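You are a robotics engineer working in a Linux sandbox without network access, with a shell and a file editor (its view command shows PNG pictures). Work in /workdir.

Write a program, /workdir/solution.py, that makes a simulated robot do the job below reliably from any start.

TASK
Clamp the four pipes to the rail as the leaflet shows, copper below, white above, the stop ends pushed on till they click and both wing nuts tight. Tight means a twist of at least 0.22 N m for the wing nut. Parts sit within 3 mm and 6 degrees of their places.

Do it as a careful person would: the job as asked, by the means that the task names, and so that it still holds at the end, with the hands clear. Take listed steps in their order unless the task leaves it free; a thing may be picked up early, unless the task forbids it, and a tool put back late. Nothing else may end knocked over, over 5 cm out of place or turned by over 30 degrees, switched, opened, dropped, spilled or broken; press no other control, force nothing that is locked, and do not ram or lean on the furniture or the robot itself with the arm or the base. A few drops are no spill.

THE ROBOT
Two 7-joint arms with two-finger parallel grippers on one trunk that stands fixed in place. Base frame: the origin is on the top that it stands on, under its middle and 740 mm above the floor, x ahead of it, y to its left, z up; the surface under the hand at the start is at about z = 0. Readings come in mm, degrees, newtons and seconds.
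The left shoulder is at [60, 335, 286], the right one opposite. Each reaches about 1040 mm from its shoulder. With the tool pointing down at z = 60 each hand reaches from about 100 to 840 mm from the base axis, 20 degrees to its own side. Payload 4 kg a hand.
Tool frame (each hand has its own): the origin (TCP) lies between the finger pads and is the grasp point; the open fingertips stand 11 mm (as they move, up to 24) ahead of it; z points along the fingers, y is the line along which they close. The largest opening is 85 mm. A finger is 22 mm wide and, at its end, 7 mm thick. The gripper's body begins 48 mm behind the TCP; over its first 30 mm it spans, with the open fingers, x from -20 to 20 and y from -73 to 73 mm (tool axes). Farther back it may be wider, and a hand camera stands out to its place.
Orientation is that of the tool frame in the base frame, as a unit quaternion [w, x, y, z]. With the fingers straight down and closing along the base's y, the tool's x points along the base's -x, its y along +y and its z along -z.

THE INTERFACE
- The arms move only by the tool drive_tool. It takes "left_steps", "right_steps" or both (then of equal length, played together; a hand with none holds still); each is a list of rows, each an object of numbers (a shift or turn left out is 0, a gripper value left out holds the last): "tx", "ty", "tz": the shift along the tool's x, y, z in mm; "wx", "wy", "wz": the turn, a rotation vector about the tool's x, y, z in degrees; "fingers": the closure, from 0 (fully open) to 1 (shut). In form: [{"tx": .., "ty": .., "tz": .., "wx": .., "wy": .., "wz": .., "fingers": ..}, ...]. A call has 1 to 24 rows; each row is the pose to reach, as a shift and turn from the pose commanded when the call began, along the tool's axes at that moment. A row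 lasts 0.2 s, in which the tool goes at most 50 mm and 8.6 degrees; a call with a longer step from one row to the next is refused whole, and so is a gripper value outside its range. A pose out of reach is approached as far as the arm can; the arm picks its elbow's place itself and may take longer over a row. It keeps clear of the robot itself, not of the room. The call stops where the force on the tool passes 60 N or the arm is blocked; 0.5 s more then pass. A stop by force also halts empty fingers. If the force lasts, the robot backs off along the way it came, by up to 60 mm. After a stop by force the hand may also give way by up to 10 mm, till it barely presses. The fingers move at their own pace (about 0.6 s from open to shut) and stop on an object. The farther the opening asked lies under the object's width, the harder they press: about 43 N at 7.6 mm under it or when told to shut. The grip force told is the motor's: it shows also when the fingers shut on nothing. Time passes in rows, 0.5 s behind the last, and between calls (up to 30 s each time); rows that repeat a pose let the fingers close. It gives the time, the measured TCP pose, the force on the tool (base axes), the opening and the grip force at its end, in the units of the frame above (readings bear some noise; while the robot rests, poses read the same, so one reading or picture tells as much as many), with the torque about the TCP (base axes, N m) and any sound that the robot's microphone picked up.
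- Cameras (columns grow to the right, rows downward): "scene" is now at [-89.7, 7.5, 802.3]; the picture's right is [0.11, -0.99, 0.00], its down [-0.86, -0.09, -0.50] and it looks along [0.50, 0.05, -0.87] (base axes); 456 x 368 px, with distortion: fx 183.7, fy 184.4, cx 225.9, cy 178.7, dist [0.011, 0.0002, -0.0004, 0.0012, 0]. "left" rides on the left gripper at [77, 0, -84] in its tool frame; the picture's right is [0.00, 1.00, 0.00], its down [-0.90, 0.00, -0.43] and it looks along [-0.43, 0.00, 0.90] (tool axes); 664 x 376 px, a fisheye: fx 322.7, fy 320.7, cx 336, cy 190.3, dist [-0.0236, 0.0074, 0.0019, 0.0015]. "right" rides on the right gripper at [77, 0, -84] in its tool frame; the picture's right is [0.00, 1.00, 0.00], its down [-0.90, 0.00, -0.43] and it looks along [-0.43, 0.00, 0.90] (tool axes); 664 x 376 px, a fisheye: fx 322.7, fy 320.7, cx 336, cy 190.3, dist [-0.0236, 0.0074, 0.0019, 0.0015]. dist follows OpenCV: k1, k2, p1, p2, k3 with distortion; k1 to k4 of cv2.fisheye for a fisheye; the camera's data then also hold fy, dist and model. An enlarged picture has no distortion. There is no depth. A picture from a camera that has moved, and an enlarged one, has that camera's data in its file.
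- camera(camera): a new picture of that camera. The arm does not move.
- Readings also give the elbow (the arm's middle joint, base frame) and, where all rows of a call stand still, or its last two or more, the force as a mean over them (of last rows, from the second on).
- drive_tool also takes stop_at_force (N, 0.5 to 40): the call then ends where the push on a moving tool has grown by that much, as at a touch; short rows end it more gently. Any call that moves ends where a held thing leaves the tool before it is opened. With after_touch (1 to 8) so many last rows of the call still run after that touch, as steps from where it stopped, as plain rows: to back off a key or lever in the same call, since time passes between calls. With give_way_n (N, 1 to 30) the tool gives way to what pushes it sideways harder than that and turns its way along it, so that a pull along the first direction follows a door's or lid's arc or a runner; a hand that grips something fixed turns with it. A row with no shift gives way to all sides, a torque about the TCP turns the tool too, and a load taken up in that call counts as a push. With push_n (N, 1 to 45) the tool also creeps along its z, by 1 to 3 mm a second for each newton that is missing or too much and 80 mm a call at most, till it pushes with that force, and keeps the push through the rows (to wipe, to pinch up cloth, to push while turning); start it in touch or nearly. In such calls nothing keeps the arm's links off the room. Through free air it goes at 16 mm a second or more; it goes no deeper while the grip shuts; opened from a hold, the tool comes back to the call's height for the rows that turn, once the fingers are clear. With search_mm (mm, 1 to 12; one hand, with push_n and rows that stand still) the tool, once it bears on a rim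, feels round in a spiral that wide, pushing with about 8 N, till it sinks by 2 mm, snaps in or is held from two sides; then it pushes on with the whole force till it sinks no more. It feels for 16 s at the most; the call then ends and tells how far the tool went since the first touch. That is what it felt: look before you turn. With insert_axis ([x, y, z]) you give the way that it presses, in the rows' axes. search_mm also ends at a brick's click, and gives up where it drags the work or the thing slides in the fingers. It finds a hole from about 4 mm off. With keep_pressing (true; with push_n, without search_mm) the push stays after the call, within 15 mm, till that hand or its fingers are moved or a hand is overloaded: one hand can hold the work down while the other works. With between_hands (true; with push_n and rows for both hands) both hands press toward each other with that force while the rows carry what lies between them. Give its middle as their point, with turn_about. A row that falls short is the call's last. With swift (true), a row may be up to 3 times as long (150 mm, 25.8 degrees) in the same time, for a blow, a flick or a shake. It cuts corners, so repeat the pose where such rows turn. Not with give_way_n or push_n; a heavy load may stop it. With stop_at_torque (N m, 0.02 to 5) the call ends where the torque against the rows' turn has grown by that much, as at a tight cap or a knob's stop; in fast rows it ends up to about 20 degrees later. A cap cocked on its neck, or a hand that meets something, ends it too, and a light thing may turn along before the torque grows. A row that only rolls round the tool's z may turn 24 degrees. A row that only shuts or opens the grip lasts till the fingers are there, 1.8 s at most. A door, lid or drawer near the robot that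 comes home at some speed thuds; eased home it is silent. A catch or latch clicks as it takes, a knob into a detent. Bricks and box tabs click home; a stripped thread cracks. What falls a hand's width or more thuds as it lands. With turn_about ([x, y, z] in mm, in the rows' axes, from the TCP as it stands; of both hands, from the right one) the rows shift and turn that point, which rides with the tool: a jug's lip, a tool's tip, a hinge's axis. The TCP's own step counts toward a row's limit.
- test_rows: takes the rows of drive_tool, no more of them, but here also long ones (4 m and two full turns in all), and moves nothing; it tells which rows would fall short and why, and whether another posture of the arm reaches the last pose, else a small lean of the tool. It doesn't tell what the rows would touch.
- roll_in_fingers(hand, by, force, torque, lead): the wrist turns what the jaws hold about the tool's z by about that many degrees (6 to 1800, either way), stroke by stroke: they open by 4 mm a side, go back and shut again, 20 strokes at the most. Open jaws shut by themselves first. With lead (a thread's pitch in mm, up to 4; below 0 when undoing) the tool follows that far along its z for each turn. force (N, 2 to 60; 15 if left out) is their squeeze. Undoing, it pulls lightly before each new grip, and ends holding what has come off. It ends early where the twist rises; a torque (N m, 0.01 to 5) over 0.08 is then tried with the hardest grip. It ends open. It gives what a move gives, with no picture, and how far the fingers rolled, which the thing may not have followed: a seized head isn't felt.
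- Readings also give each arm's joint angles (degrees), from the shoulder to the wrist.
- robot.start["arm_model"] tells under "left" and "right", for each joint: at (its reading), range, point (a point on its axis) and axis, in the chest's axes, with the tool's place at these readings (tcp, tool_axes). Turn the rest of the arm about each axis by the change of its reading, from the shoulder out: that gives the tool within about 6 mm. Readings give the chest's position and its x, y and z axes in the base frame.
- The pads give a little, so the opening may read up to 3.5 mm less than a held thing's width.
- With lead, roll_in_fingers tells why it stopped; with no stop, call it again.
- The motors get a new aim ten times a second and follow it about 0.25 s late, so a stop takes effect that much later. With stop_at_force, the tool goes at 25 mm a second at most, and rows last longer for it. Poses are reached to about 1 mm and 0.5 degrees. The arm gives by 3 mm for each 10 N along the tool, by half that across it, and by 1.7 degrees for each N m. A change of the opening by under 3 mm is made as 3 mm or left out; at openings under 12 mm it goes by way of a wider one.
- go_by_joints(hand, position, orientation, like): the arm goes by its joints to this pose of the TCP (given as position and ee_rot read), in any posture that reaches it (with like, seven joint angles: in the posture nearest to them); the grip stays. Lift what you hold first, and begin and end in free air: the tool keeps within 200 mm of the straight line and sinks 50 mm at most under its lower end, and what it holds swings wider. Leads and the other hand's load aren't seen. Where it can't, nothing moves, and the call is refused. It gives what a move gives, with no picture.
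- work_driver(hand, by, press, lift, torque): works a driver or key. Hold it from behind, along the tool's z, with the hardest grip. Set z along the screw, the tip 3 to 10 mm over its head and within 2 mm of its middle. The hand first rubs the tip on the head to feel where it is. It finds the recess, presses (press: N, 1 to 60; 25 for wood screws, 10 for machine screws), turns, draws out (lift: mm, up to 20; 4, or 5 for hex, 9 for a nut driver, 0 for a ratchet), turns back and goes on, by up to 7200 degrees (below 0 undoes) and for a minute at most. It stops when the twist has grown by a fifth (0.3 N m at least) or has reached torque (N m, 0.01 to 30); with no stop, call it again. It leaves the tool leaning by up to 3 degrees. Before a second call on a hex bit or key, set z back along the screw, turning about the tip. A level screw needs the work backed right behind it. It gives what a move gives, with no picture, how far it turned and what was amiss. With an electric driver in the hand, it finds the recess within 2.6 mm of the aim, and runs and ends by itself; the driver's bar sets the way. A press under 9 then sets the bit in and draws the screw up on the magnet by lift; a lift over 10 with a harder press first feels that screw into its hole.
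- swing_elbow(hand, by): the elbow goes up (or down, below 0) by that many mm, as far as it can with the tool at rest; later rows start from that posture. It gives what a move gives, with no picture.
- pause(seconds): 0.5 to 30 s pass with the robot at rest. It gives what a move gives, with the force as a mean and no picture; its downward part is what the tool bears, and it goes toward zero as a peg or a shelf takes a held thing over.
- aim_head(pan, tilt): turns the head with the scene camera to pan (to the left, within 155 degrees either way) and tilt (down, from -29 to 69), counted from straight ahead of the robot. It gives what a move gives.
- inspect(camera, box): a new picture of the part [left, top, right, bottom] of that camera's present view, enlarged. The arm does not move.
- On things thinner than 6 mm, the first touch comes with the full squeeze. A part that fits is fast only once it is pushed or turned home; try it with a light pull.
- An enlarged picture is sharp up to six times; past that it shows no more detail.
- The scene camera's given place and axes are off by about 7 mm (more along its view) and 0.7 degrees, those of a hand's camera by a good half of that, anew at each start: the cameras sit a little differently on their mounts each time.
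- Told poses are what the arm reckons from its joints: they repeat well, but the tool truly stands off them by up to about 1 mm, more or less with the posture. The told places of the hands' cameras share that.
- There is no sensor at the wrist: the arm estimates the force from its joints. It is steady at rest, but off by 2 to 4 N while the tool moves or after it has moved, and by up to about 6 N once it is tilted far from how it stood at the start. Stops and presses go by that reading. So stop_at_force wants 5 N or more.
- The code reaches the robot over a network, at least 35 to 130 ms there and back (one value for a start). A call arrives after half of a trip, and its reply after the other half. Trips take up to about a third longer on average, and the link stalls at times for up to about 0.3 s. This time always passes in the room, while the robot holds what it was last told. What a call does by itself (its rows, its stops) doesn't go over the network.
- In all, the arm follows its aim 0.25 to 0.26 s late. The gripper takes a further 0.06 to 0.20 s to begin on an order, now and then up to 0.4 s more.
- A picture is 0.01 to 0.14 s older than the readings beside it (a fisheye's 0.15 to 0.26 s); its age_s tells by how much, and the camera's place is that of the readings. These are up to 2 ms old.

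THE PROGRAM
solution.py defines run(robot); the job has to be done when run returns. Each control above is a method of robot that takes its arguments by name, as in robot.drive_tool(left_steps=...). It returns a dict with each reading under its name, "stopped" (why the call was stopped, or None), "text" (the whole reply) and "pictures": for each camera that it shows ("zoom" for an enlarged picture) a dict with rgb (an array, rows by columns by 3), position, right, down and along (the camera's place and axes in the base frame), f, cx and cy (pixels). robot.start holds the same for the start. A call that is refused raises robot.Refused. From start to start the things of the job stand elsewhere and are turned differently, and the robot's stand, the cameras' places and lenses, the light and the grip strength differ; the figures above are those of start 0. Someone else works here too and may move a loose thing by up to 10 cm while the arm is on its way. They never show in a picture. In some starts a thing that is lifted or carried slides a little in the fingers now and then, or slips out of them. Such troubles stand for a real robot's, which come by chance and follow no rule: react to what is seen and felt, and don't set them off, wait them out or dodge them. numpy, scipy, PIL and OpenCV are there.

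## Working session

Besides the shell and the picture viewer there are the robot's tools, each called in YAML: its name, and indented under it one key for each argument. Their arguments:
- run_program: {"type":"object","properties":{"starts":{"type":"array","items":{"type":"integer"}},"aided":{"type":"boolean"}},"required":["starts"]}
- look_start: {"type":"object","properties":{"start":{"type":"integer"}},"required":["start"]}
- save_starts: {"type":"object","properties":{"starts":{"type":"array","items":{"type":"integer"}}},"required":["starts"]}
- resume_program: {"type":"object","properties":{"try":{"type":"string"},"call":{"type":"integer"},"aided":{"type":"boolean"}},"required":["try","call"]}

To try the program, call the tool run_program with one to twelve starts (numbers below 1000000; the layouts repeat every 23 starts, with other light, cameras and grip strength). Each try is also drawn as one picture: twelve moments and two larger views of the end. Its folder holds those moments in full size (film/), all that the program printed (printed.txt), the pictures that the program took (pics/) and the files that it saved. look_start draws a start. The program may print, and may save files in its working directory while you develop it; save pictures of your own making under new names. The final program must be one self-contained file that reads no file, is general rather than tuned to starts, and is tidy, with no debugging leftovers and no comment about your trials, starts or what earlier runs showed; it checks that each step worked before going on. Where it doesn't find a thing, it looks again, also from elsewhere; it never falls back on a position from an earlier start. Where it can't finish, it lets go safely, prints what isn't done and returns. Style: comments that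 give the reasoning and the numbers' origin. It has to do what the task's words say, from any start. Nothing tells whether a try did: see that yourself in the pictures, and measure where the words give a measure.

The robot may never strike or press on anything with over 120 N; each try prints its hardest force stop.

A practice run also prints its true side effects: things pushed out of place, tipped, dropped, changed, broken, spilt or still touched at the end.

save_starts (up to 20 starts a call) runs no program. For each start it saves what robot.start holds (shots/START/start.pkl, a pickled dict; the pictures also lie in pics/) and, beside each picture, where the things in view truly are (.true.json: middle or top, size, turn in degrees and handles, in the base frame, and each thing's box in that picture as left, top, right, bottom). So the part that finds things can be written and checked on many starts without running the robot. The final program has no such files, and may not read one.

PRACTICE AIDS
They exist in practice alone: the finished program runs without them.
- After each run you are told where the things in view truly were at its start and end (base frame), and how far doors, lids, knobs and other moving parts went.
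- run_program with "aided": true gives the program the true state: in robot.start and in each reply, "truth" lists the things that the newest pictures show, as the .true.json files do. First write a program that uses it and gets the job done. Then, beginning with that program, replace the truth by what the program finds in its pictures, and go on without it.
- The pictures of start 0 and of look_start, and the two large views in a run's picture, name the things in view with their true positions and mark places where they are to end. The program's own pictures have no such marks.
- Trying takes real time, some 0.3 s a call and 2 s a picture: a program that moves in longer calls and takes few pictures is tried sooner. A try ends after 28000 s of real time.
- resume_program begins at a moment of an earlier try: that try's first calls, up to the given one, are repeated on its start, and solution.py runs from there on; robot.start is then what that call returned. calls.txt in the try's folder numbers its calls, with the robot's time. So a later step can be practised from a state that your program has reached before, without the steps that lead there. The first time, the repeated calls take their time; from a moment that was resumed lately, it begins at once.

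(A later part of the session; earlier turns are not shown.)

```bash
cd /workdir && cat src/d_stray.py src/e_arms.py
```

```text
# ---------------------------------------------------------- finding a part that has fallen

GREYS = {"grey", "light", "dark"}
FALL = 170.0    # a part stays this near to where it left the hand


class Sighting:
    """A picture's evidence for a part of some kind: 1 where it shows the part's colour, -1 where it
    doesn't, and less where known things account for that colour or may hide the part.
    These things are pairs of a body and its colour, from the lowest up."""

    def __init__(self, picture, kind, things):
        self.picture, self.screens = picture, [body for body, _ in things]
        height, width = picture.rgb.shape[:2]
        colours = sort_colours(picture, grid(range(height), range(width))[:, ::-1].reshape(height, width, 2))
        covered, alike = np.zeros((2, height, width), np.uint8)
        for (model, place), colour in things:
            for corners in model.corners:
                points = apply(place, corners)
                points[:, 2] = np.minimum(points[:, 2], picture.eye[2] - 40)
                outline = cv2.convexHull(np.clip(picture.project(points), -5000, 5000).round().astype(np.int32))
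                cv2.fillConvexPoly(covered, outline, 1)
                cv2.fillConvexPoly(alike, outline, int(colour == kind.colours[0] or {colour, kind.colours[0]} <= GREYS))
        alike = cv2.dilate(alike, np.ones((7, 7), np.uint8))
        matches = np.any([colours[colour] for colour in kind.colours], axis=0)
        image = np.where(matches, 1 - 0.9 * alike, 0.5 * covered - 1).astype(np.float32)
        self.image = cv2.GaussianBlur(np.pad(image[1:-1, 1:-1], 1), (0, 0), 1.5)

    def fit(self, model, place, reach):
        """A fit in all six ways; with a reach, the place is first searched for that far."""
        turn = min(np.degrees(reach / model.radius), 14)
        trials = grid(*[span(reach, reach / 3)] * 2, [0], *[span(turn, turn)] * 2, span(turn, turn / 2)) if reach > 2 else None
        return Fit(self.picture, model, place, pose(place[:3, 3], self.picture.frame[:3, :3]),
                   [reach, reach, 1.5 * reach, 2 * turn, 2 * turn, turn], self.screens, trials)


def evidence(sightings, points):
    return np.mean([sample(sighting.image, sighting.picture.project(points)) for sighting in sightings], axis=0)


def stray_seeds(sightings, centre, count=3):
    """The places in space on which the pictures agree best."""
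    points = grid(span(FALL, 5), span(FALL, 5), np.arange(2, 135, 5)) + centre * (1, 1, 0)
    side = len(span(FALL, 5))
    volume = np.maximum(evidence(sightings, points.reshape(side ** 2, -1, 3)), 0) ** 2
    density, seeds = gaussian_filter(volume.reshape(side, side, -1), 1.8).ravel(), []
    while len(seeds) < count and density.max() > 0.02:
        seeds.append(points[density.argmax()])
        density[np.linalg.norm(points - seeds[-1], axis=1) < 45] = 0
    return seeds


def stray_guesses(sightings, model, seed, count=12):
    """Poses near a seed that put the model's core on the evidence, and a shell round it off it.
    The best of many random poses are each improved by random steps of falling size."""
    random = np.random.default_rng(0)
    shell = np.vstack(model.skins)[random.integers(sum(map(len, model.skins)), size=len(model.core))]
    shell += 5 * unit(shell - model.core[np.linalg.norm(shell[:, None] - model.core, axis=2).argmin(1)])

    def merit(turns, places):
        core, around = (points @ turns.as_matrix().swapaxes(1, 2) + places[:, None] for points in (model.core, shell))
        return (evidence(sightings, core) - np.maximum(evidence(sightings, around), 0) / 2 - (core[..., 2] < 0)).mean(1)

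    turns, places = Rotation.random(12000, random), seed + random.normal(0, 4 + model.radius / 5, (12000, 3))
    best = np.argsort(-merit(turns, places))[:80]
    turns, places = turns[best], places[best]
    for size in (12, 9, 7, 5, 4, 3, 2, 1.5):
        parents, steps = np.repeat(np.arange(80), 40), random.normal(0, size / 2, (80, 40, 6))
        steps[:, 0], steps = 0, steps.reshape(-1, 6)
        turns = turns[parents] * Rotation.from_rotvec(steps[:, 3:] / np.linalg.norm(np.ptp(model.points, axis=0)[:, None] * (1 - np.eye(3)), axis=0) * 2)
        places = places[parents] + steps[:, :3]
        merits = merit(turns, places)
        best = merits.reshape(80, 40).argmax(1) + 40 * np.arange(80)
        turns, places, merits = turns[best], places[best], merits[best]
    return [pose(places[i], turns[i].as_matrix()) for i in np.argsort(-merits)[:count]]


def agree(fits, place):
    """The one pose that best suits the edges that were found in several pictures."""
    def misfit(change):
        return np.concatenate([change / 10] + [
            ((fit.picture.project(apply(place @ untwist(change), fit.points)) - fit.found) * fit.normals).sum(1) * fit.weights
            for fit in fits if fit.support])

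    return place @ untwist(least_squares(misfit, np.zeros(6), loss="cauchy", f_scale=2, max_nfev=15).x)


def find_stray(kind, sightings, centre):
    """A part that may lie anyhow and on anything, or None."""
    found = []
    for seed in stray_seeds(sightings, centre):
        for place in stray_guesses(sightings, kind.model, seed):
            for reach in (5, 2):
                place = agree([sighting.fit(kind.model, place, reach) for sighting in sightings], place)
            support = np.mean([sighting.fit(kind.model, place, 0.2).support for sighting in sightings])
            found.append((support, evidence(sightings, apply(place, kind.model.core)[None]).mean(), place))
    return found


# -------------------------------------------------------------------------------- arms

def tool_pose(position, yaw, pitch=0.0):
    """Fingers down, with the camera behind them looking toward `yaw`; they lean that way by `pitch`."""
    return pose(position, Z * yaw) @ spin(Y, 180 - pitch)


def yaw_and_pitch(tool):
    yaw = heading(tool[:3, 1]) - 90
    return yaw, np.degrees(np.arctan2(tool[:3, 2] @ spin(Z, yaw)[:3, 0], -tool[2, 2]))


# The fingers swing as they close: the closure, and how far the tips stand ahead of the TCP, by opening.
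OPENINGS = (0, 21.7, 29.4, 38.4, 51.1, 68.5, 85.2)
CLOSURES = (1, 0.75, 0.65, 0.55, 0.4, 0.2, 0)
TIPS = (24.1, 24.2, 24, 22.9, 21, 17, 11)
WIDE_OPEN, SHUT = 85, 0
PAD = 11.0      # half a finger's width


def tip(opening):
    return np.interp(opening, OPENINGS, TIPS)


@functools.lru_cache(None)
def finger_model(opening):
    """The gripper's front, which its camera sees: the palm, and for each finger its tip, pad and knuckle."""
    inner, end = opening / 2, tip(opening)
    solids = [block(-20, 20, -73, 73, -80, -48)]
    for turn in (FLAT, ABOUT):
        solids += [block(-PAD, PAD, inner, inner + 6.5, end - 7, end, turn),
                   block(-PAD, PAD, inner, inner + 13, end - 38, end - 7, turn),
                   block(-20, 20, inner, inner + 28, -48, end - 38, turn)]
    return Model(solids)


@functools.lru_cache(None)
def hand_model(opening):
    """The same with the gripper's body, the wrist, and the camera's bracket, to which the robot
    itself gives up to 10 mm more room than it takes."""
    return Model(finger_model(opening).solids + [post(43, -138, -80), block(-60, 102, -14, 14, -121, -85),
                                                 block(-46, 78, -48, 48, -170, -138), post(48, -355, -170)])


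def lowest(tool, opening):
    """The height of the fingers' lowest corner."""
    return apply(tool, finger_model(opening).points)[:, 2].min()


def raised(frame, height):
    return shift(z=height) @ frame


def at_height(frame, height):
    return raised(frame, height - frame[2, 3])


def creep(start, end, step):
    """Poses a short row apart, for a gentle touch."""
    return [blend(start, end, share) for share in np.linspace(0, 1, int(gap(start, end)[0] / step) + 2)]


def sweep(start, goal, corners, turn, count):
    """Tool poses along a line through some corners. The hand turns about the upright by `turn`,
    while its lean goes over from that of the start to that of the goal."""
    shares = np.linspace(0, 1, count)
    lengths = np.r_[0, np.cumsum(np.linalg.norm(np.diff(corners, axis=0), axis=1) + 1e-6)]
    leans = [unit(np.cross(tool[:3, 2], Z)) * np.arccos(np.clip(-tool[2, 2], -1, 1)) for tool in (start, goal)]
    path = np.tile(np.eye(4), (count, 1, 1))
    path[:, :3, 3] = np.transpose([np.interp(shares * lengths[-1], lengths, column) for column in corners.T])
    path[:, :3, :3] = (Rotation.from_rotvec(leans[0] + np.outer(shares, leans[1] - leans[0]))
                       * Rotation.from_rotvec(np.outer(shares, Z * turn), degrees=True)
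                       * Rotation.from_rotvec(-leans[0])).as_matrix() @ start[:3, :3]
    return list(path)


class Chain:
    """An arm's joints, from the robot's own model of them."""

    WRIST, UPPER_ARM, FOREARM = 310.0, 420.8, 314.4     # between the joints' points in that model

    def __init__(self, start, side):
        model, chest = start["arm_model"][side], pose(start["chest position"], np.transpose(start["chest axes"]))
        self.zero, self.ranges = np.array(model["at"]), np.array(model["range"])
        self.points, self.axes = apply(chest, model["point"]), unit(model["axis"] @ chest[:3, :3].T)
        self.tool = chest @ pose(model["tcp"], np.transpose(model["tool_axes"]))
        self.shoulder = np.r_[self.points[0, :2], self.points[1, 2]]

    def reckon(self, joints):
        """For rows of joint angles: the tool's poses, and how they change with each joint (in m and rad)."""
        frames, points, axes = np.tile(np.eye(4), (len(joints), 1, 1)), [], []
        for point, axis, angles in zip(self.points, self.axes, (joints - self.zero).T):
            points.append(frames[:, :3, :3] @ point + frames[:, :3, 3])
            axes.append(frames[:, :3, :3] @ axis)
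            frames[:, :3, :3] = frames[:, :3, :3] @ Rotation.from_rotvec(np.outer(angles, axis), degrees=True).as_matrix()
            frames[:, :3, 3] = points[-1] - frames[:, :3, :3] @ point
        frames = frames @ self.tool
        return frames, np.dstack([np.cross(axes, frames[:, :3, 3] - points) / 1000, axes]).transpose(1, 2, 0)

    def strain(self, joints):
        """What it costs to be near the joints' ends, or near a straight wrist. That has to spin to
        follow the tool, and may come out of it bent the other way, with little turn left."""
        margins = np.minimum(joints - self.ranges[:, 0], self.ranges[:, 1] - joints) / (30, 20, 100, 20, 100, 18, 40)
        margins = np.concatenate([margins, (joints[..., 5:6] - 5) / 30], -1)
        return 6 * (np.clip(1 - margins, 0, 1.5) ** 2).sum(-1)

    def rehearse(self, joints, paths):
        """The strain along each of some equally long paths. The robot follows rows with the least
        motion of its joints, and so does this."""
        joints, strains = np.tile(joints, (len(paths), 1)), []
        for goals in np.swapaxes(paths, 0, 1):
            for _ in range(3):
                frames, slopes = self.reckon(joints)
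                errors = np.c_[(goals - frames)[:, :3, 3] / 1000,
                               Rotation.from_matrix(goals[:, :3, :3] @ frames[:, :3, :3].swapaxes(1, 2)).as_rotvec()]
                steps = slopes.swapaxes(1, 2) @ np.linalg.solve(slopes @ slopes.swapaxes(1, 2) + 1e-4 * np.eye(6), errors[..., None])
                joints = np.clip(joints + np.degrees(steps[..., 0]), *self.ranges.T)
            strains.append(self.strain(joints) + 20 * (np.linalg.norm(errors, axis=1) > 0.02))
        return np.transpose(strains)

    def elbow(self, tool):
        """The highest place of the elbow for a pose, and the wrist's place, both from the shoulder."""
        line = apply(tool, -self.WRIST * Z) - self.shoulder
        length = np.linalg.norm(line)
        along = min((self.UPPER_ARM ** 2 - self.FOREARM ** 2 + length ** 2) / (2 * length), self.UPPER_ARM)
        return along * unit(line) + np.sqrt(self.UPPER_ARM ** 2 - along ** 2) * unit(Z - line * line[2] / length ** 2), line

    def cost(self, tool):
        """What it costs to hold a pose with the elbow up. The joints' ranges are alike both ways,
        so the signs of the angles don't matter."""
        elbow, wrist = self.elbow(tool)
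        forearm, hinge = unit(wrist - elbow), unit(np.cross(Z, wrist))
        bend = np.cross(forearm, tool[:3, 2])
        cosines = [1, 1, 1, unit(elbow) @ forearm, unit(bend) @ hinge, forearm @ tool[:3, 2], -unit(bend) @ tool[:3, 1]]
        joints = np.degrees(np.arccos(np.clip(cosines, -1, 1)))
        # Right over the shoulder the arm has to swing round. On its way across, it has to pass before the mast.
        across = -wrist[1] / self.shoulder[1]
        margins = np.array([np.hypot(wrist[0], wrist[1]) - 60, self.shoulder[0] + wrist[0] / across + 10 if across > 0.85 else 70])
        if margins.min() < 0 or not (10 < joints[3] < 146 and joints[4] < 135 and 8 < joints[5] < 122):
            return np.inf
        return self.strain(joints) + 6 * (np.maximum(1 - margins / (180, 70), 0) ** 2).sum()


HOVER = 110.0       # this high over its place, even the lowest clamp clears the stud's tip


class Arm:
    """One arm with its hand and camera."""

    def __init__(self, robot, readings, side):
        self.robot, self.readings, self.side = robot, readings, side
        self.sign = 1 if side == "left" else -1
        self.chain = Chain(robot.start, side)
        self.aim = self.pose            # the pose last commanded, from which rows count
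        self.lens = robot.start["pictures"][side]
        self.mount = inverse(self.pose) @ Picture(self.lens).told
        self.correction = np.eye(4)     # of the camera's pose, from the calibration
        self.rail = None                # the rail's pose as this arm reckons it
        self.load = None                # the part in the hand, with its pose in the tool's frame
        self.width = 0                  # of what the fingers last closed on
        self.pitch = 0                  # of the hand when it took up its load

    def call(self, control, **arguments):
        reply = getattr(self.robot, control)(**arguments)
        self.readings.update(reply)
        return reply

    def read(self, name):
        return np.array(self.readings[f"{self.side}_{name}"], float)

    @property
    def pose(self):
        return pose(self.read("position"), Rotation.from_quat(np.roll(self.read("ee_rot"), -1)).as_matrix())

    @property
    def opening(self):
        return round(float(self.read("width")))

    @property
    def roll(self):
        """The last joint's angle from its stop; it falls as the hand turns clockwise, seen from above."""
        return 180 - self.sign * self.read("joint angles")[6]

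    @property
    def fingers(self):
        return Body(finger_model(self.opening), self.pose)

    def row(self, goal, opening=None):
        row = dict(zip(("tx", "ty", "tz", "wx", "wy", "wz"), twist(inverse(self.aim) @ goal).tolist()))
        return row if opening is None else dict(row, fingers=float(np.interp(opening, OPENINGS, CLOSURES)))

    def drive(self, path, opening=None, **options):
        """Follow a list of poses, and end at rest. Returns the reply, which tells of a stop."""
        poses = []
        for start, end in zip([self.aim] + path, path):
            distance, angle = gap(start, end)
            count = int(max(distance / 48, angle / 8.3)) + 1
            poses += [blend(start, end, (i + 1) / count) for i in range(count)]
        # 20 rows turn by less than half a turn, so that their rotation vectors don't wrap round.
        for first in range(0, len(poses), 20):
            chunk = poses[first:first + 20]
            rows = [self.row(goal, opening) for goal in chunk + chunk[-1:]]
            reply = self.call("drive_tool", **{f"{self.side}_steps": rows}, **options)
            self.follow(chunk[-1], reply)
            self.mind_load()
            if reply["stopped"]:
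                break
        return reply

    def mind_load(self):
        """The pads give by up to 3.5 mm; fingers that have closed further have lost their load."""
        if self.load and self.opening < self.width - 6:
            name, self.load = self.load.kind.name, None
            raise Setback(f"the {name} slipped out of the {self.side} hand")

    def follow(self, goal, reply):
        """Keep track of the commanded pose, which isn't told. A stop leaves it about where the tool
        is. In free air the measured pose is blended in, as errors in the rows' axes would add up."""
        way = goal[:3, 3] - self.aim[:3, 3]
        if reply["stopped"] and gap(self.aim, goal)[1] < 1:
            self.aim = shift(*unit(way) * (unit(way) @ (self.pose - self.aim)[:3, 3])) @ self.aim
        else:
            self.aim = goal
        distance, angle = gap(self.aim, self.pose)
        if np.linalg.norm(self.read("wrist_force")) < 8 and (distance > 4 or angle > 2):
            self.aim = self.pose
        elif np.linalg.norm(self.read("wrist_force")) < 4 and not reply["stopped"]:
            self.aim = blend(self.aim, self.pose, 0.4)

    def move(self, path, opening=None):
        """Follow a path through free air."""
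        reply = self.drive(path, opening)
        distance, angle = gap(self.pose, path[-1])
        if reply["stopped"] or distance > 6 or angle > 3:
            self.aim = self.pose
            raise Setback(f"the {self.side} arm didn't arrive: {reply['stopped'] or 'out of reach'}")

    def feel(self, goal, slow=4.0, beyond=0.0, force=6):
        """Go straight to a pose and on beyond it, till something is touched. The stop comes 0.25 s late,
        so the last stretch is taken slowly. Returns by how much the tool is short of the pose."""
        way = unit((goal - self.aim)[:3, 3])
        # The force reading drifts while the arm moves; an early stop is only believed if it recurs.
        for threshold in (force, force + 5):
            near = shift(*-way * np.clip(way @ (goal - self.aim)[:3, 3], 0, slow)) @ goal
            reply = self.drive(creep(near, shift(*way * beyond) @ goal, 1.2), stop_at_force=threshold)
            short = way @ (goal - self.pose)[:3, 3]
            if not reply["stopped"] or short < 1.5:
                break
        return short

    def grip(self, opening):
        """Only move the fingers; such a row lasts till they are there."""
        self.call("drive_tool", **{f"{self.side}_steps": [{"fingers": self.row(self.aim, opening)["fingers"]}]})

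    def close_on(self, width):
        self.grip(SHUT)
        self.width = width
        if not -5 < self.opening - width < 3:
            found = self.opening
            self.grip(max(found, width) + 12)
            raise Setback(f"the {self.side} hand closed to {found} mm instead of {width}")

    def leave(self, opening):
        """Let go, and rise."""
        self.load = None
        self.grip(opening)
        self.rise()

    def rise(self):
        """Near the robot's body the hand may not get all the way up; 60 mm clear the loose parts."""
        height = self.pose[2, 3]
        if self.drive([raised(self.aim, HOVER)])["stopped"] or self.pose[2, 3] < height + 60:
            raise Setback(f"the {self.side} hand can't rise")

    def reaches(self, path):
        rows, last = [self.row(goal) for goal in path], np.zeros(3)
        for row in rows:    # past half a turn, the rotation vector has to run on rather than wrap round
            turn = np.array([row["wx"], row["wy"], row["wz"]])
            last = min(turn, turn - 360 * unit(turn), key=lambda choice: np.linalg.norm(choice - last))
            row.update(zip(("wx", "wy", "wz"), last.tolist()))
        try:
            reply = self.robot.test_rows(**{f"{self.side}_steps": rows})
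        except self.robot.Refused:
            return False
        return "every row is in reach" in reply["text"]

    def bearing(self, point):
        return heading(point - self.chain.shoulder)

    def lift_elbow(self):
        """Rows let the elbow wander to the side."""
        drop = (self.chain.shoulder + self.chain.elbow(self.pose)[0] - self.read("elbow"))[2]
        if drop > 25:
            self.swing_elbow(drop + 10)

    def swing_elbow(self, rise):
        with contextlib.suppress(self.robot.Refused):
            self.call("swing_elbow", hand=self.side, by=float(rise))

    def lookout(self, point, yaw, pitch, distance, aside=0):
        """The tool's pose from which a point is seen a little above the fingers."""
        tool = tool_pose((0, 0, 0), yaw, pitch)
        return shift(*(point - apply(tool @ self.mount, (aside, -0.1 * distance, distance)))) @ tool

    def develop(self, data):
        """A picture's told place differs from the hand's by up to a millimetre; what counts is the hand's."""
        turn = Picture(data).told[:3, :3] @ self.mount[:3, :3].T
        return Picture(dict(data, position=self.pose[:3, 3] + turn @ self.mount[:3, 3]), self.correction)

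    def look(self):
        return self.develop(self.call("camera", camera=self.side)["pictures"][self.side])

    def look_at(self, body, margin=12):
        """An enlarged picture of a body and a margin round it."""
        pixels = Picture(self.lens).project(apply(body.pose, body.model.points), self.pose @ self.mount @ self.correction)
        size = np.array(self.lens["rgb"].shape[1::-1])
        scale = self.lens["f"] / np.linalg.norm((self.pose @ self.mount - body.pose)[:3, 3])
        low = np.clip(pixels.min(0) - margin * scale, 0, size - 110)
        high = np.clip(pixels.max(0) + margin * scale, low + 110, size)     # sharp up to six times
        reply = self.call("inspect", camera=self.side, box=[int(value) for value in (*low, *high)])
        return self.develop(reply["pictures"]["zoom"])
```

```bash
cd /workdir && cat src/f_table.py src/g_plans.py
```

```text
# ------------------------------------------------------------------ what is on the table

# The robot's own mast (foot, plate and pole) and the columns of its arms, measured in the hands' pictures.
ROBOT_BODIES = [Body(Model([post(51, 0, 80), block(-116, 66, -25, 25, 78, 104), post(18, 104, 118, shift(-88)),
                            post(17, 0, 700, pose((-5, 0, 100), Y * -11))]), FLAT),
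                *(Body(Model([post(50, 0, 200), post(58, 200, 350)]), shift(60, y)) for y in (-332, 332))]
# The wood that a pipe or a cover starts on, in that part's frame.
RACK = Model([block(-92, 92, -48, 48, -25, -15), block(-92, -68, -48, 48, -25, -5), block(68, 92, -48, 48, -25, -5)])
BATTEN = Model([block(-14, 14, -35, 35, -16, -2)])
# What the pipes, the stop ends and the fingers round them pass through or hide, in the rail's frame.
WORKSPACE = Model([block(-146, 180, -64, 64, 0, 120)])
NEEDED = {GREEN: 4, BLACK: 2, COVER: 2, COPPER: 2, WHITE: 2, STOP_END: 4, NUT: 2}
SURE, POSSIBLE = 0.45, 0.22     # of a part's trust


class Table:
    """All that has been seen of the table and the things on it."""

    def __init__(self):
        self.bare = np.zeros(GROUND.shape[:2], bool)    # where wood has been seen
        self.top = np.zeros(GROUND.shape[:2], np.uint8)
        self.rail, self.leaflet, self.stands = None, [], []
        self.loose, self.fitted = [], []                # the poses of fitted parts are in the rail's frame

    def assembly(self, rail=None, without=None):
        rail = self.rail if rail is None else rail
        return [] if rail is None else [Body(RAIL.model, rail)] + [
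            Body(part.kind.model, rail @ part.pose) for part in self.fitted if part is not without]

    def bodies(self, without=None):
        return (ROBOT_BODIES + self.leaflet + self.stands + self.assembly()
                + [part.body for part in self.loose if part is not without])

    def things(self):
        """The bodies that aren't wooden, each with its colour, from the lowest up."""
        parts = [(part.body, part.kind.colours[0]) for part in self.loose if part.trust > SURE]
        return (parts + list(zip(self.assembly(), ["grey"] + [part.kind.colours[0] for part in self.fitted]))
                + [(body, "grey") for body in ROBOT_BODIES + self.leaflet])

    @property
    def workspace(self):
        return Body(WORKSPACE, self.rail)

    @property
    def finished(self):
        """The assembly as it will be in the end."""
        return [Body(kind.model, self.rail @ goal) for kind, goal in STEPS]

    def missing(self, kinds):
        parts = self.fitted + [part for part in self.loose if part.trust > SURE]
        return [kind for kind in kinds if sum(part.kind is kind for part in parts) < NEEDED[kind]]

    def map(self, view):
        """Add the wood that a view shows. The top is the outline round the largest stretch of it."""
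        self.bare |= cv2.morphologyEx(view.share("wood"), cv2.MORPH_OPEN, disc(4)) > 0
        outline = largest_outline(self.bare)
        if outline is not None:
            self.top = cv2.fillConvexPoly(np.zeros_like(self.top), outline, 1)

    def find_leaflet(self):
        """The leaflet hides the largest part of the top. Its foot is that part's longest side toward
        the rail, and from there it leans back at 45 degrees."""
        hidden = self.top & ~self.bare
        cv2.circle(hidden, to_cells(self.rail[:3, 3]).astype(int).tolist(), round(160 / CELL), 0, -1)
        outline = largest_outline(cv2.morphologyEx(hidden, cv2.MORPH_OPEN, disc(20)))
        if outline is None:
            return
        corners = cv2.approxPolyDP(outline, 8 / CELL, True)[:, 0] * CELL + MAP_CORNER
        sides = np.roll(corners, -1, 0) - corners
        middles, backs = corners + sides / 2, sides @ [[0, 1], [-1, 0]]
        backs *= np.sign((backs * (corners.mean(0) - middles)).sum(1))[:, None]
        foot = (backs * unit(middles - self.rail[:2, 3])).sum(1).argmax()
        half = max(np.linalg.norm(sides[foot]), 420) / 2 + 25
        slope = pose([*middles[foot], 0], Z * heading(backs[foot])) @ spin(Y, -47)
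        self.leaflet = [Body(Model([block(-3, 420, -half, half, -60, 0)]), slope)]

    def note(self, view):
        """Bring the list of loose parts up to date with a view."""
        for body in self.leaflet + self.assembly():
            view.cover(body)
        wood = view.share("wood")
        self.loose = [part for part in self.loose if view.filled(part.body, wood) < 0.6]
        for part in self.loose:
            if part.trust > 0.6 and view.filled(part.body, wood) < 0.2:
                view.cover(part.body)
        # Large things first, since a corner of one may pass for a small one.
        region = cv2.dilate(self.top, np.ones((25, 25), np.uint8))
        for kinds in ([COPPER, WHITE], [GREEN], [BLACK, COVER], [STOP_END, NUT]):
            for part in view.find(kinds, region):
                self.add(part)

    def holds(self, part):
        return sample(self.top, to_cells(part.core)[None]).mean() > 0.7

    def add(self, part):
        """Take a find into the list, unless it is off the top or a better one is in its place."""
        if part.trust < POSSIBLE or not self.holds(part):
            return
        rivals = [other for other in self.loose if part.overlaps(other)]
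        if all(part.trust > other.trust for other in rivals):
            self.loose = [other for other in self.loose if other not in rivals] + [part]
            stand = {COPPER: RACK, WHITE: RACK, COVER: BATTEN}.get(part.kind)
            if stand and part.trust > SURE and not self.fitted:
                self.stands = [body for body in self.stands if gap(body.pose, part.pose)[0] > 20]
                self.stands.append(Body(stand, level(part.pose) @ shift(z=part.kind.rests[0][2, 3] - part.pose[2, 3])))

    def free_spots(self, origin):
        """A few places to set a part down, with their costs: roomy, well inside the top, handy for
        both arms and not far from where the part comes from."""
        spots = grid(np.arange(160, 660, 35), np.arange(-280, 300, 35))
        spots = spots[sample(cv2.erode(self.top, disc(55)), to_cells(spots)[None])[0] > 0]
        rings = [circle_samples(radius, 5, 15)[:, :3] for radius in (10, 30, 50, 70, 90)]
        bodies, costs = self.bodies() + [self.workspace], []
        for spot in spots:
            free = next((count for count, ring in enumerate(rings) if clearance(ring + [*spot, 0], bodies) < 12), len(rings))
            costs.append(len(rings) - free + np.linalg.norm(spot - (380, 30)) / 200 + np.linalg.norm(spot - origin) / 400)
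        chosen = []
        for index in np.argsort(costs):
            if len(chosen) < 4 and all(np.linalg.norm(spots[index] - spot) > 70 for _, spot in chosen):
                chosen.append((costs[index], spots[index]))
        return chosen


# ---------------------------------------------------------------------------- planning

# `hold` is the part's pose in the tool's frame. `placement` is its place in the rail's frame, or None
# if it is only to be set down elsewhere, with the hand at `last_pitch`.
Plan = namedtuple("Plan", "cost arm part grasp hold width placement last_pitch opening", defaults=[None])
TIPPING, CARRYING = (-45, 45), (0, -15, 15, -30, 30)    # pitches of the hand


def same_way_up(first, second):
    return first[2, :3] @ second[2, :3] > 0.9


def placements(kind, place, goal):
    """The poses that count as the goal and that a part can be brought into without tipping it."""
    return [goal @ twin for twin in kind.twins if same_way_up(goal @ twin, place)]


def grasp_at(point, yaw, pitch, dip, width):
    """The tool's pose with the pads on a point, and their lowest corners `dip` below it."""
    height = PAD * abs(np.sin(np.radians(pitch))) - dip
    fingertips = tool_pose((-height * np.tan(np.radians(pitch)), 0, height), 0, pitch)
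    return pose(point, Z * yaw) @ fingertips @ shift(z=-tip(width))


def plain_grasps(kind):
    """Grasps across a part's width, in its level frame, each with a cost for being off the middle or
    shallow, and whether the part can be fitted in it. A stop end is pushed on with the camera over its
    mouth and the wrist not leaning toward the other hand; a nut is turned about the tool's axis."""
    for facing, offset, pitch, dip in itertools.product((0, 180), kind.offsets, CARRYING, kind.dips):
        yield (abs(offset) / 25 + abs(pitch) / 15 + kind.dips[0] - dip,
               grasp_at(offset * X, facing, pitch, dip, kind.widths[1]),
               {STOP_END: facing == 0 and pitch <= 0, NUT: pitch == 0}.get(kind, True))


def stray_grasps(kind, place):
    """Grasps of a part that lies anyhow, with their costs, holds, widths, and the part's breadth between
    the fingers. These close level, and so turn the part square to their pads."""
    for roll, (axis, width) in itertools.product(range(0, 180 if kind.is_round else 1, 15), kind.widths.items()):
        part = place @ spin(X, roll)
        slope, across = abs(part[2, axis]), unit(part[:3, axis] * (1, 1, 0))
        square = pose(part[:3, 3], Rotation.align_vectors([across], [part[:3, axis]])[0].as_matrix() @ part[:3, :3])
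        breadth = max(round(np.ptp(apply(part, kind.model.points) @ across)), width)
        for facing, offset, pitch, dip in itertools.product((-90, 90), kind.offsets, CARRYING, (9, 5, 1.5)):
            # Gripped near its lower end, a steep part would meet the palm.
            if slope < (0.14 if kind.is_round else 0.72) and offset * part[2, 0] > -12:
                grasp = grasp_at(apply(part, offset * X), heading(across) + facing, pitch, dip, width)
                cost = abs(offset) / 25 + abs(pitch) / 15 + (9 - dip) / 2 + 5 * slope
                yield cost, grasp, inverse(grasp) @ square, width, breadth


def loose_grasps(kind, place, pitches):
    """Grasps of a part that lies the wrong way up, with their holds, widths and the part's pose afterward.
    For a quarter turn, the hand leans 45 degrees one way to take the part and the other way to leave it,
    so the face that the fingers point to comes to lie below. At other pitches the part is only moved.
    The pads' corners stay 1.3 mm inside that face and the present bottom."""
    stands_round = kind.is_round and abs(place[2, 0]) > 0.7
    for roll, (axis, width), facing, pitch in itertools.product(
            range(0, 180 if stands_round else 1, 30), kind.widths.items(), (-90, 90), pitches):
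        part, way = place @ spin(X, roll), np.sign(pitch)
        frame = pose(part[:3, 3], Z * (heading(part[:3, axis]) + facing))
        after = frame @ spin(Y, 2 * pitch) @ inverse(frame) @ part if pitch in TIPPING else part
        if abs(part[2, axis]) < 0.45 and any(placements(kind, after, rest) for rest in kind.rests):
            x, _, z = apply(inverse(frame) @ part, kind.model.points).T
            inset = PAD * np.sin(np.radians(abs(pitch))) + 1.3
            fingertips = (way * min((way * x).max() - inset, abs(pitch) / 6.5), 0, max(z.min() + inset, -7))
            grasp = frame @ tool_pose(fingertips, 0, pitch) @ shift(z=-tip(width))
            yield grasp, inverse(grasp) @ part, width, after


def turns_needed(kind, place, goal, most=2):
    if placements(kind, place, goal):
        return 0
    later = [turns_needed(kind, after, goal, most - 1) for *_, after in loose_grasps(kind, place, TIPPING) if most]
    return 1 + min(later, default=np.inf)


def room(tool, width, bodies, margins=(20, 12, 8)):
    """What it costs to bring the open hand down to a pose, and the opening that suits it best."""
    options = []
    for margin in margins:
        points = Body(hand_model(width + margin), tool).points
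        least = min(clearance(points + height * Z, bodies) for height in (0, 20, 50, HOVER))
        options.append(((max(9 - least, 0) / 4) ** 2 + (margins[0] - margin) / 8 if least > 2 else np.inf, width + margin))
        if least > 9:
            break
    return min(options)


def is_shallow(plan):
    """Whether the fingertips only get hold of a cover by going down to what it lies on."""
    return plan.part.kind is COVER and lowest(plan.grasp, plan.width) > plan.part.pose[2, 3] - 3


def cheapest(candidates, complete):
    """The best of some plans whose costs can only grow when they are worked out in full."""
    best = None
    for candidate in sorted(candidates, key=lambda candidate: candidate.cost):
        if candidate.cost >= (best.cost if best else np.inf):
            break
        candidate = complete(candidate)
        if candidate.cost < (best.cost if best else np.inf):
            best = candidate
    return best


class Planner:
    """Chooses arms, grasps and places to set things down."""

    def __init__(self, table, arms):
        self.table, self.arms = table, arms
        self.barred = []    # pairs of an arm and a pose that it turned out not to reach

    def strain(self, arm, tool):
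        if any(arm is other and np.less(gap(tool, place), (12, 10)).all() for other, place in self.barred):
            return np.inf
        return max(arm.chain.cost(tool), arm.chain.cost(raised(tool, HOVER)))

    def options(self, part, goal, fitters):
        """Ways to take a part: to fit it, to tip it toward the right way up, or to move it where it is handier."""
        kind, turns = part.kind, 0 if part.stray else turns_needed(part.kind, part.pose, goal)
        # Two turns are seldom needed, so first look at a part that may lie otherwise than it seemed.
        base = 6 * turns - 4 * (turns == 2 and bool(part.guesses)) + 12 * (part.trust < SURE)
        for arm in self.arms:
            def plan(cost, grasp, hold, width, placement, last_pitch, breadth=None):
                cost += base + self.strain(arm, grasp) + gap(arm.aim, grasp)[0] / 400
                return Plan(cost if lowest(grasp, width) > 0 else np.inf,
                            arm, part, grasp, hold, width, placement, last_pitch, breadth or width)

            if part.stray:
                for cost, grasp, hold, width, breadth in stray_grasps(kind, part.pose):
                    yield plan(cost, grasp, hold, width, None, 0, breadth)
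                continue
            for cost, relative, suits in plain_grasps(kind) if turns == 0 else ():
                grasp = level(part.pose) @ relative
                hold = inverse(grasp) @ part.pose
                for placement in placements(kind, part.pose, goal) if suits and arm in fitters else ():
                    target = arm.rail @ placement @ inverse(hold)
                    yield plan(cost + self.strain(arm, target), grasp, hold, kind.widths[1], placement, None)
                yield plan(cost + 12, grasp, hold, kind.widths[1], None, yaw_and_pitch(grasp)[1])
            for grasp, hold, width, after in loose_grasps(kind, part.pose, TIPPING) if turns else ():
                if turns_needed(kind, after, goal, 1) < turns:
                    yield plan(0.5 * (arm not in fitters), grasp, hold, width, None, -yaw_and_pitch(grasp)[1])
            for grasp, hold, width, _ in loose_grasps(kind, part.pose, CARRYING) if turns else ():
                pitch = yaw_and_pitch(grasp)[1]
                yield plan(12 + abs(pitch) / 15, grasp, hold, width, None, pitch)

    def choose(self, parts, goal, fitters):
        """The best plan for getting one of these parts to the goal, or None."""
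        def complete(plan):
            bodies = self.table.bodies(plan.part)
            grasp = raised(plan.grasp, 4 * is_shallow(plan))
            cost, opening = room(grasp, plan.opening, bodies, (10,) if is_shallow(plan) else (20, 12, 8))
            if plan.part.stray and clearance(Body(finger_model(plan.width), grasp).points, bodies) < 1:
                cost = np.inf
            if plan.placement is not None and cost < np.inf:
                cost += room(self.table.rail @ plan.placement @ inverse(plan.hold), plan.width, bodies, (12, 8))[0]
            return plan._replace(cost=plan.cost + cost, opening=opening)

        return cheapest([plan for part in parts for plan in self.options(part, goal, fitters)], complete)

    def must_move(self, part, goal):
        """Whether a part has fallen, is in the way, or will be shut in by the assembly as that grows."""
        bodies, plans = self.table.finished + ROBOT_BODIES, self.options(part, goal, ())
        return part.stray or clearance(part.body.points, [self.table.workspace]) < 1 or (
            gap(part.pose, self.table.rail)[0] < 280
            and not any(room(plan.grasp, plan.width, bodies)[0] < 2 for plan in plans if plan.cost < np.inf))

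    def parking(self, arm, pitch, goal, fitters):
        """The best way for a hand at this pitch to set its load down, with the next grasp in mind."""
        kind, hold, bodies = arm.load.kind, arm.load.pose, self.table.bodies() + self.table.finished
        tool = tool_pose((0, 0, 0), 0, pitch)
        # However the part has turned between the pads, it is to lie square on the table.
        axis = np.abs((tool @ hold)[2, :3]).argmax()
        up = (tool @ hold)[:3, axis] * np.sign((tool @ hold)[2, axis])
        tool = spin(Y, np.degrees(np.cross(up, Z)[1])) @ tool
        tool = shift(*-(tool @ hold)[:2, 3], -apply(tool @ hold, kind.model.points)[:, 2].min()) @ tool
        candidates = []
        for (cost, spot), yaw in itertools.product(self.table.free_spots(arm.aim[:2, 3]), range(0, 360, 30)):
            target = pose([*spot, 0], Z * yaw) @ tool
            candidates.append(Plan(cost + self.strain(arm, target) + gap(arm.aim, target)[1] / 200, arm,
                                   Part(kind, target @ hold), target, hold, arm.width, None, pitch))

        def complete(plan):
            cost, opening = room(plan.grasp, plan.width, bodies, (16, 10))
            if clearance(plan.part.body.points, bodies + [self.table.workspace]) < 10 or not self.table.holds(plan.part):
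                cost = np.inf
            if cost < np.inf and goal is not None:
                later = self.choose([plan.part], goal, fitters)
                cost += min(later.cost if later else np.inf, 30) / 2
            return plan._replace(cost=plan.cost + cost, opening=opening)

        return cheapest(sorted(candidates, key=lambda plan: plan.cost)[:24], complete)
```

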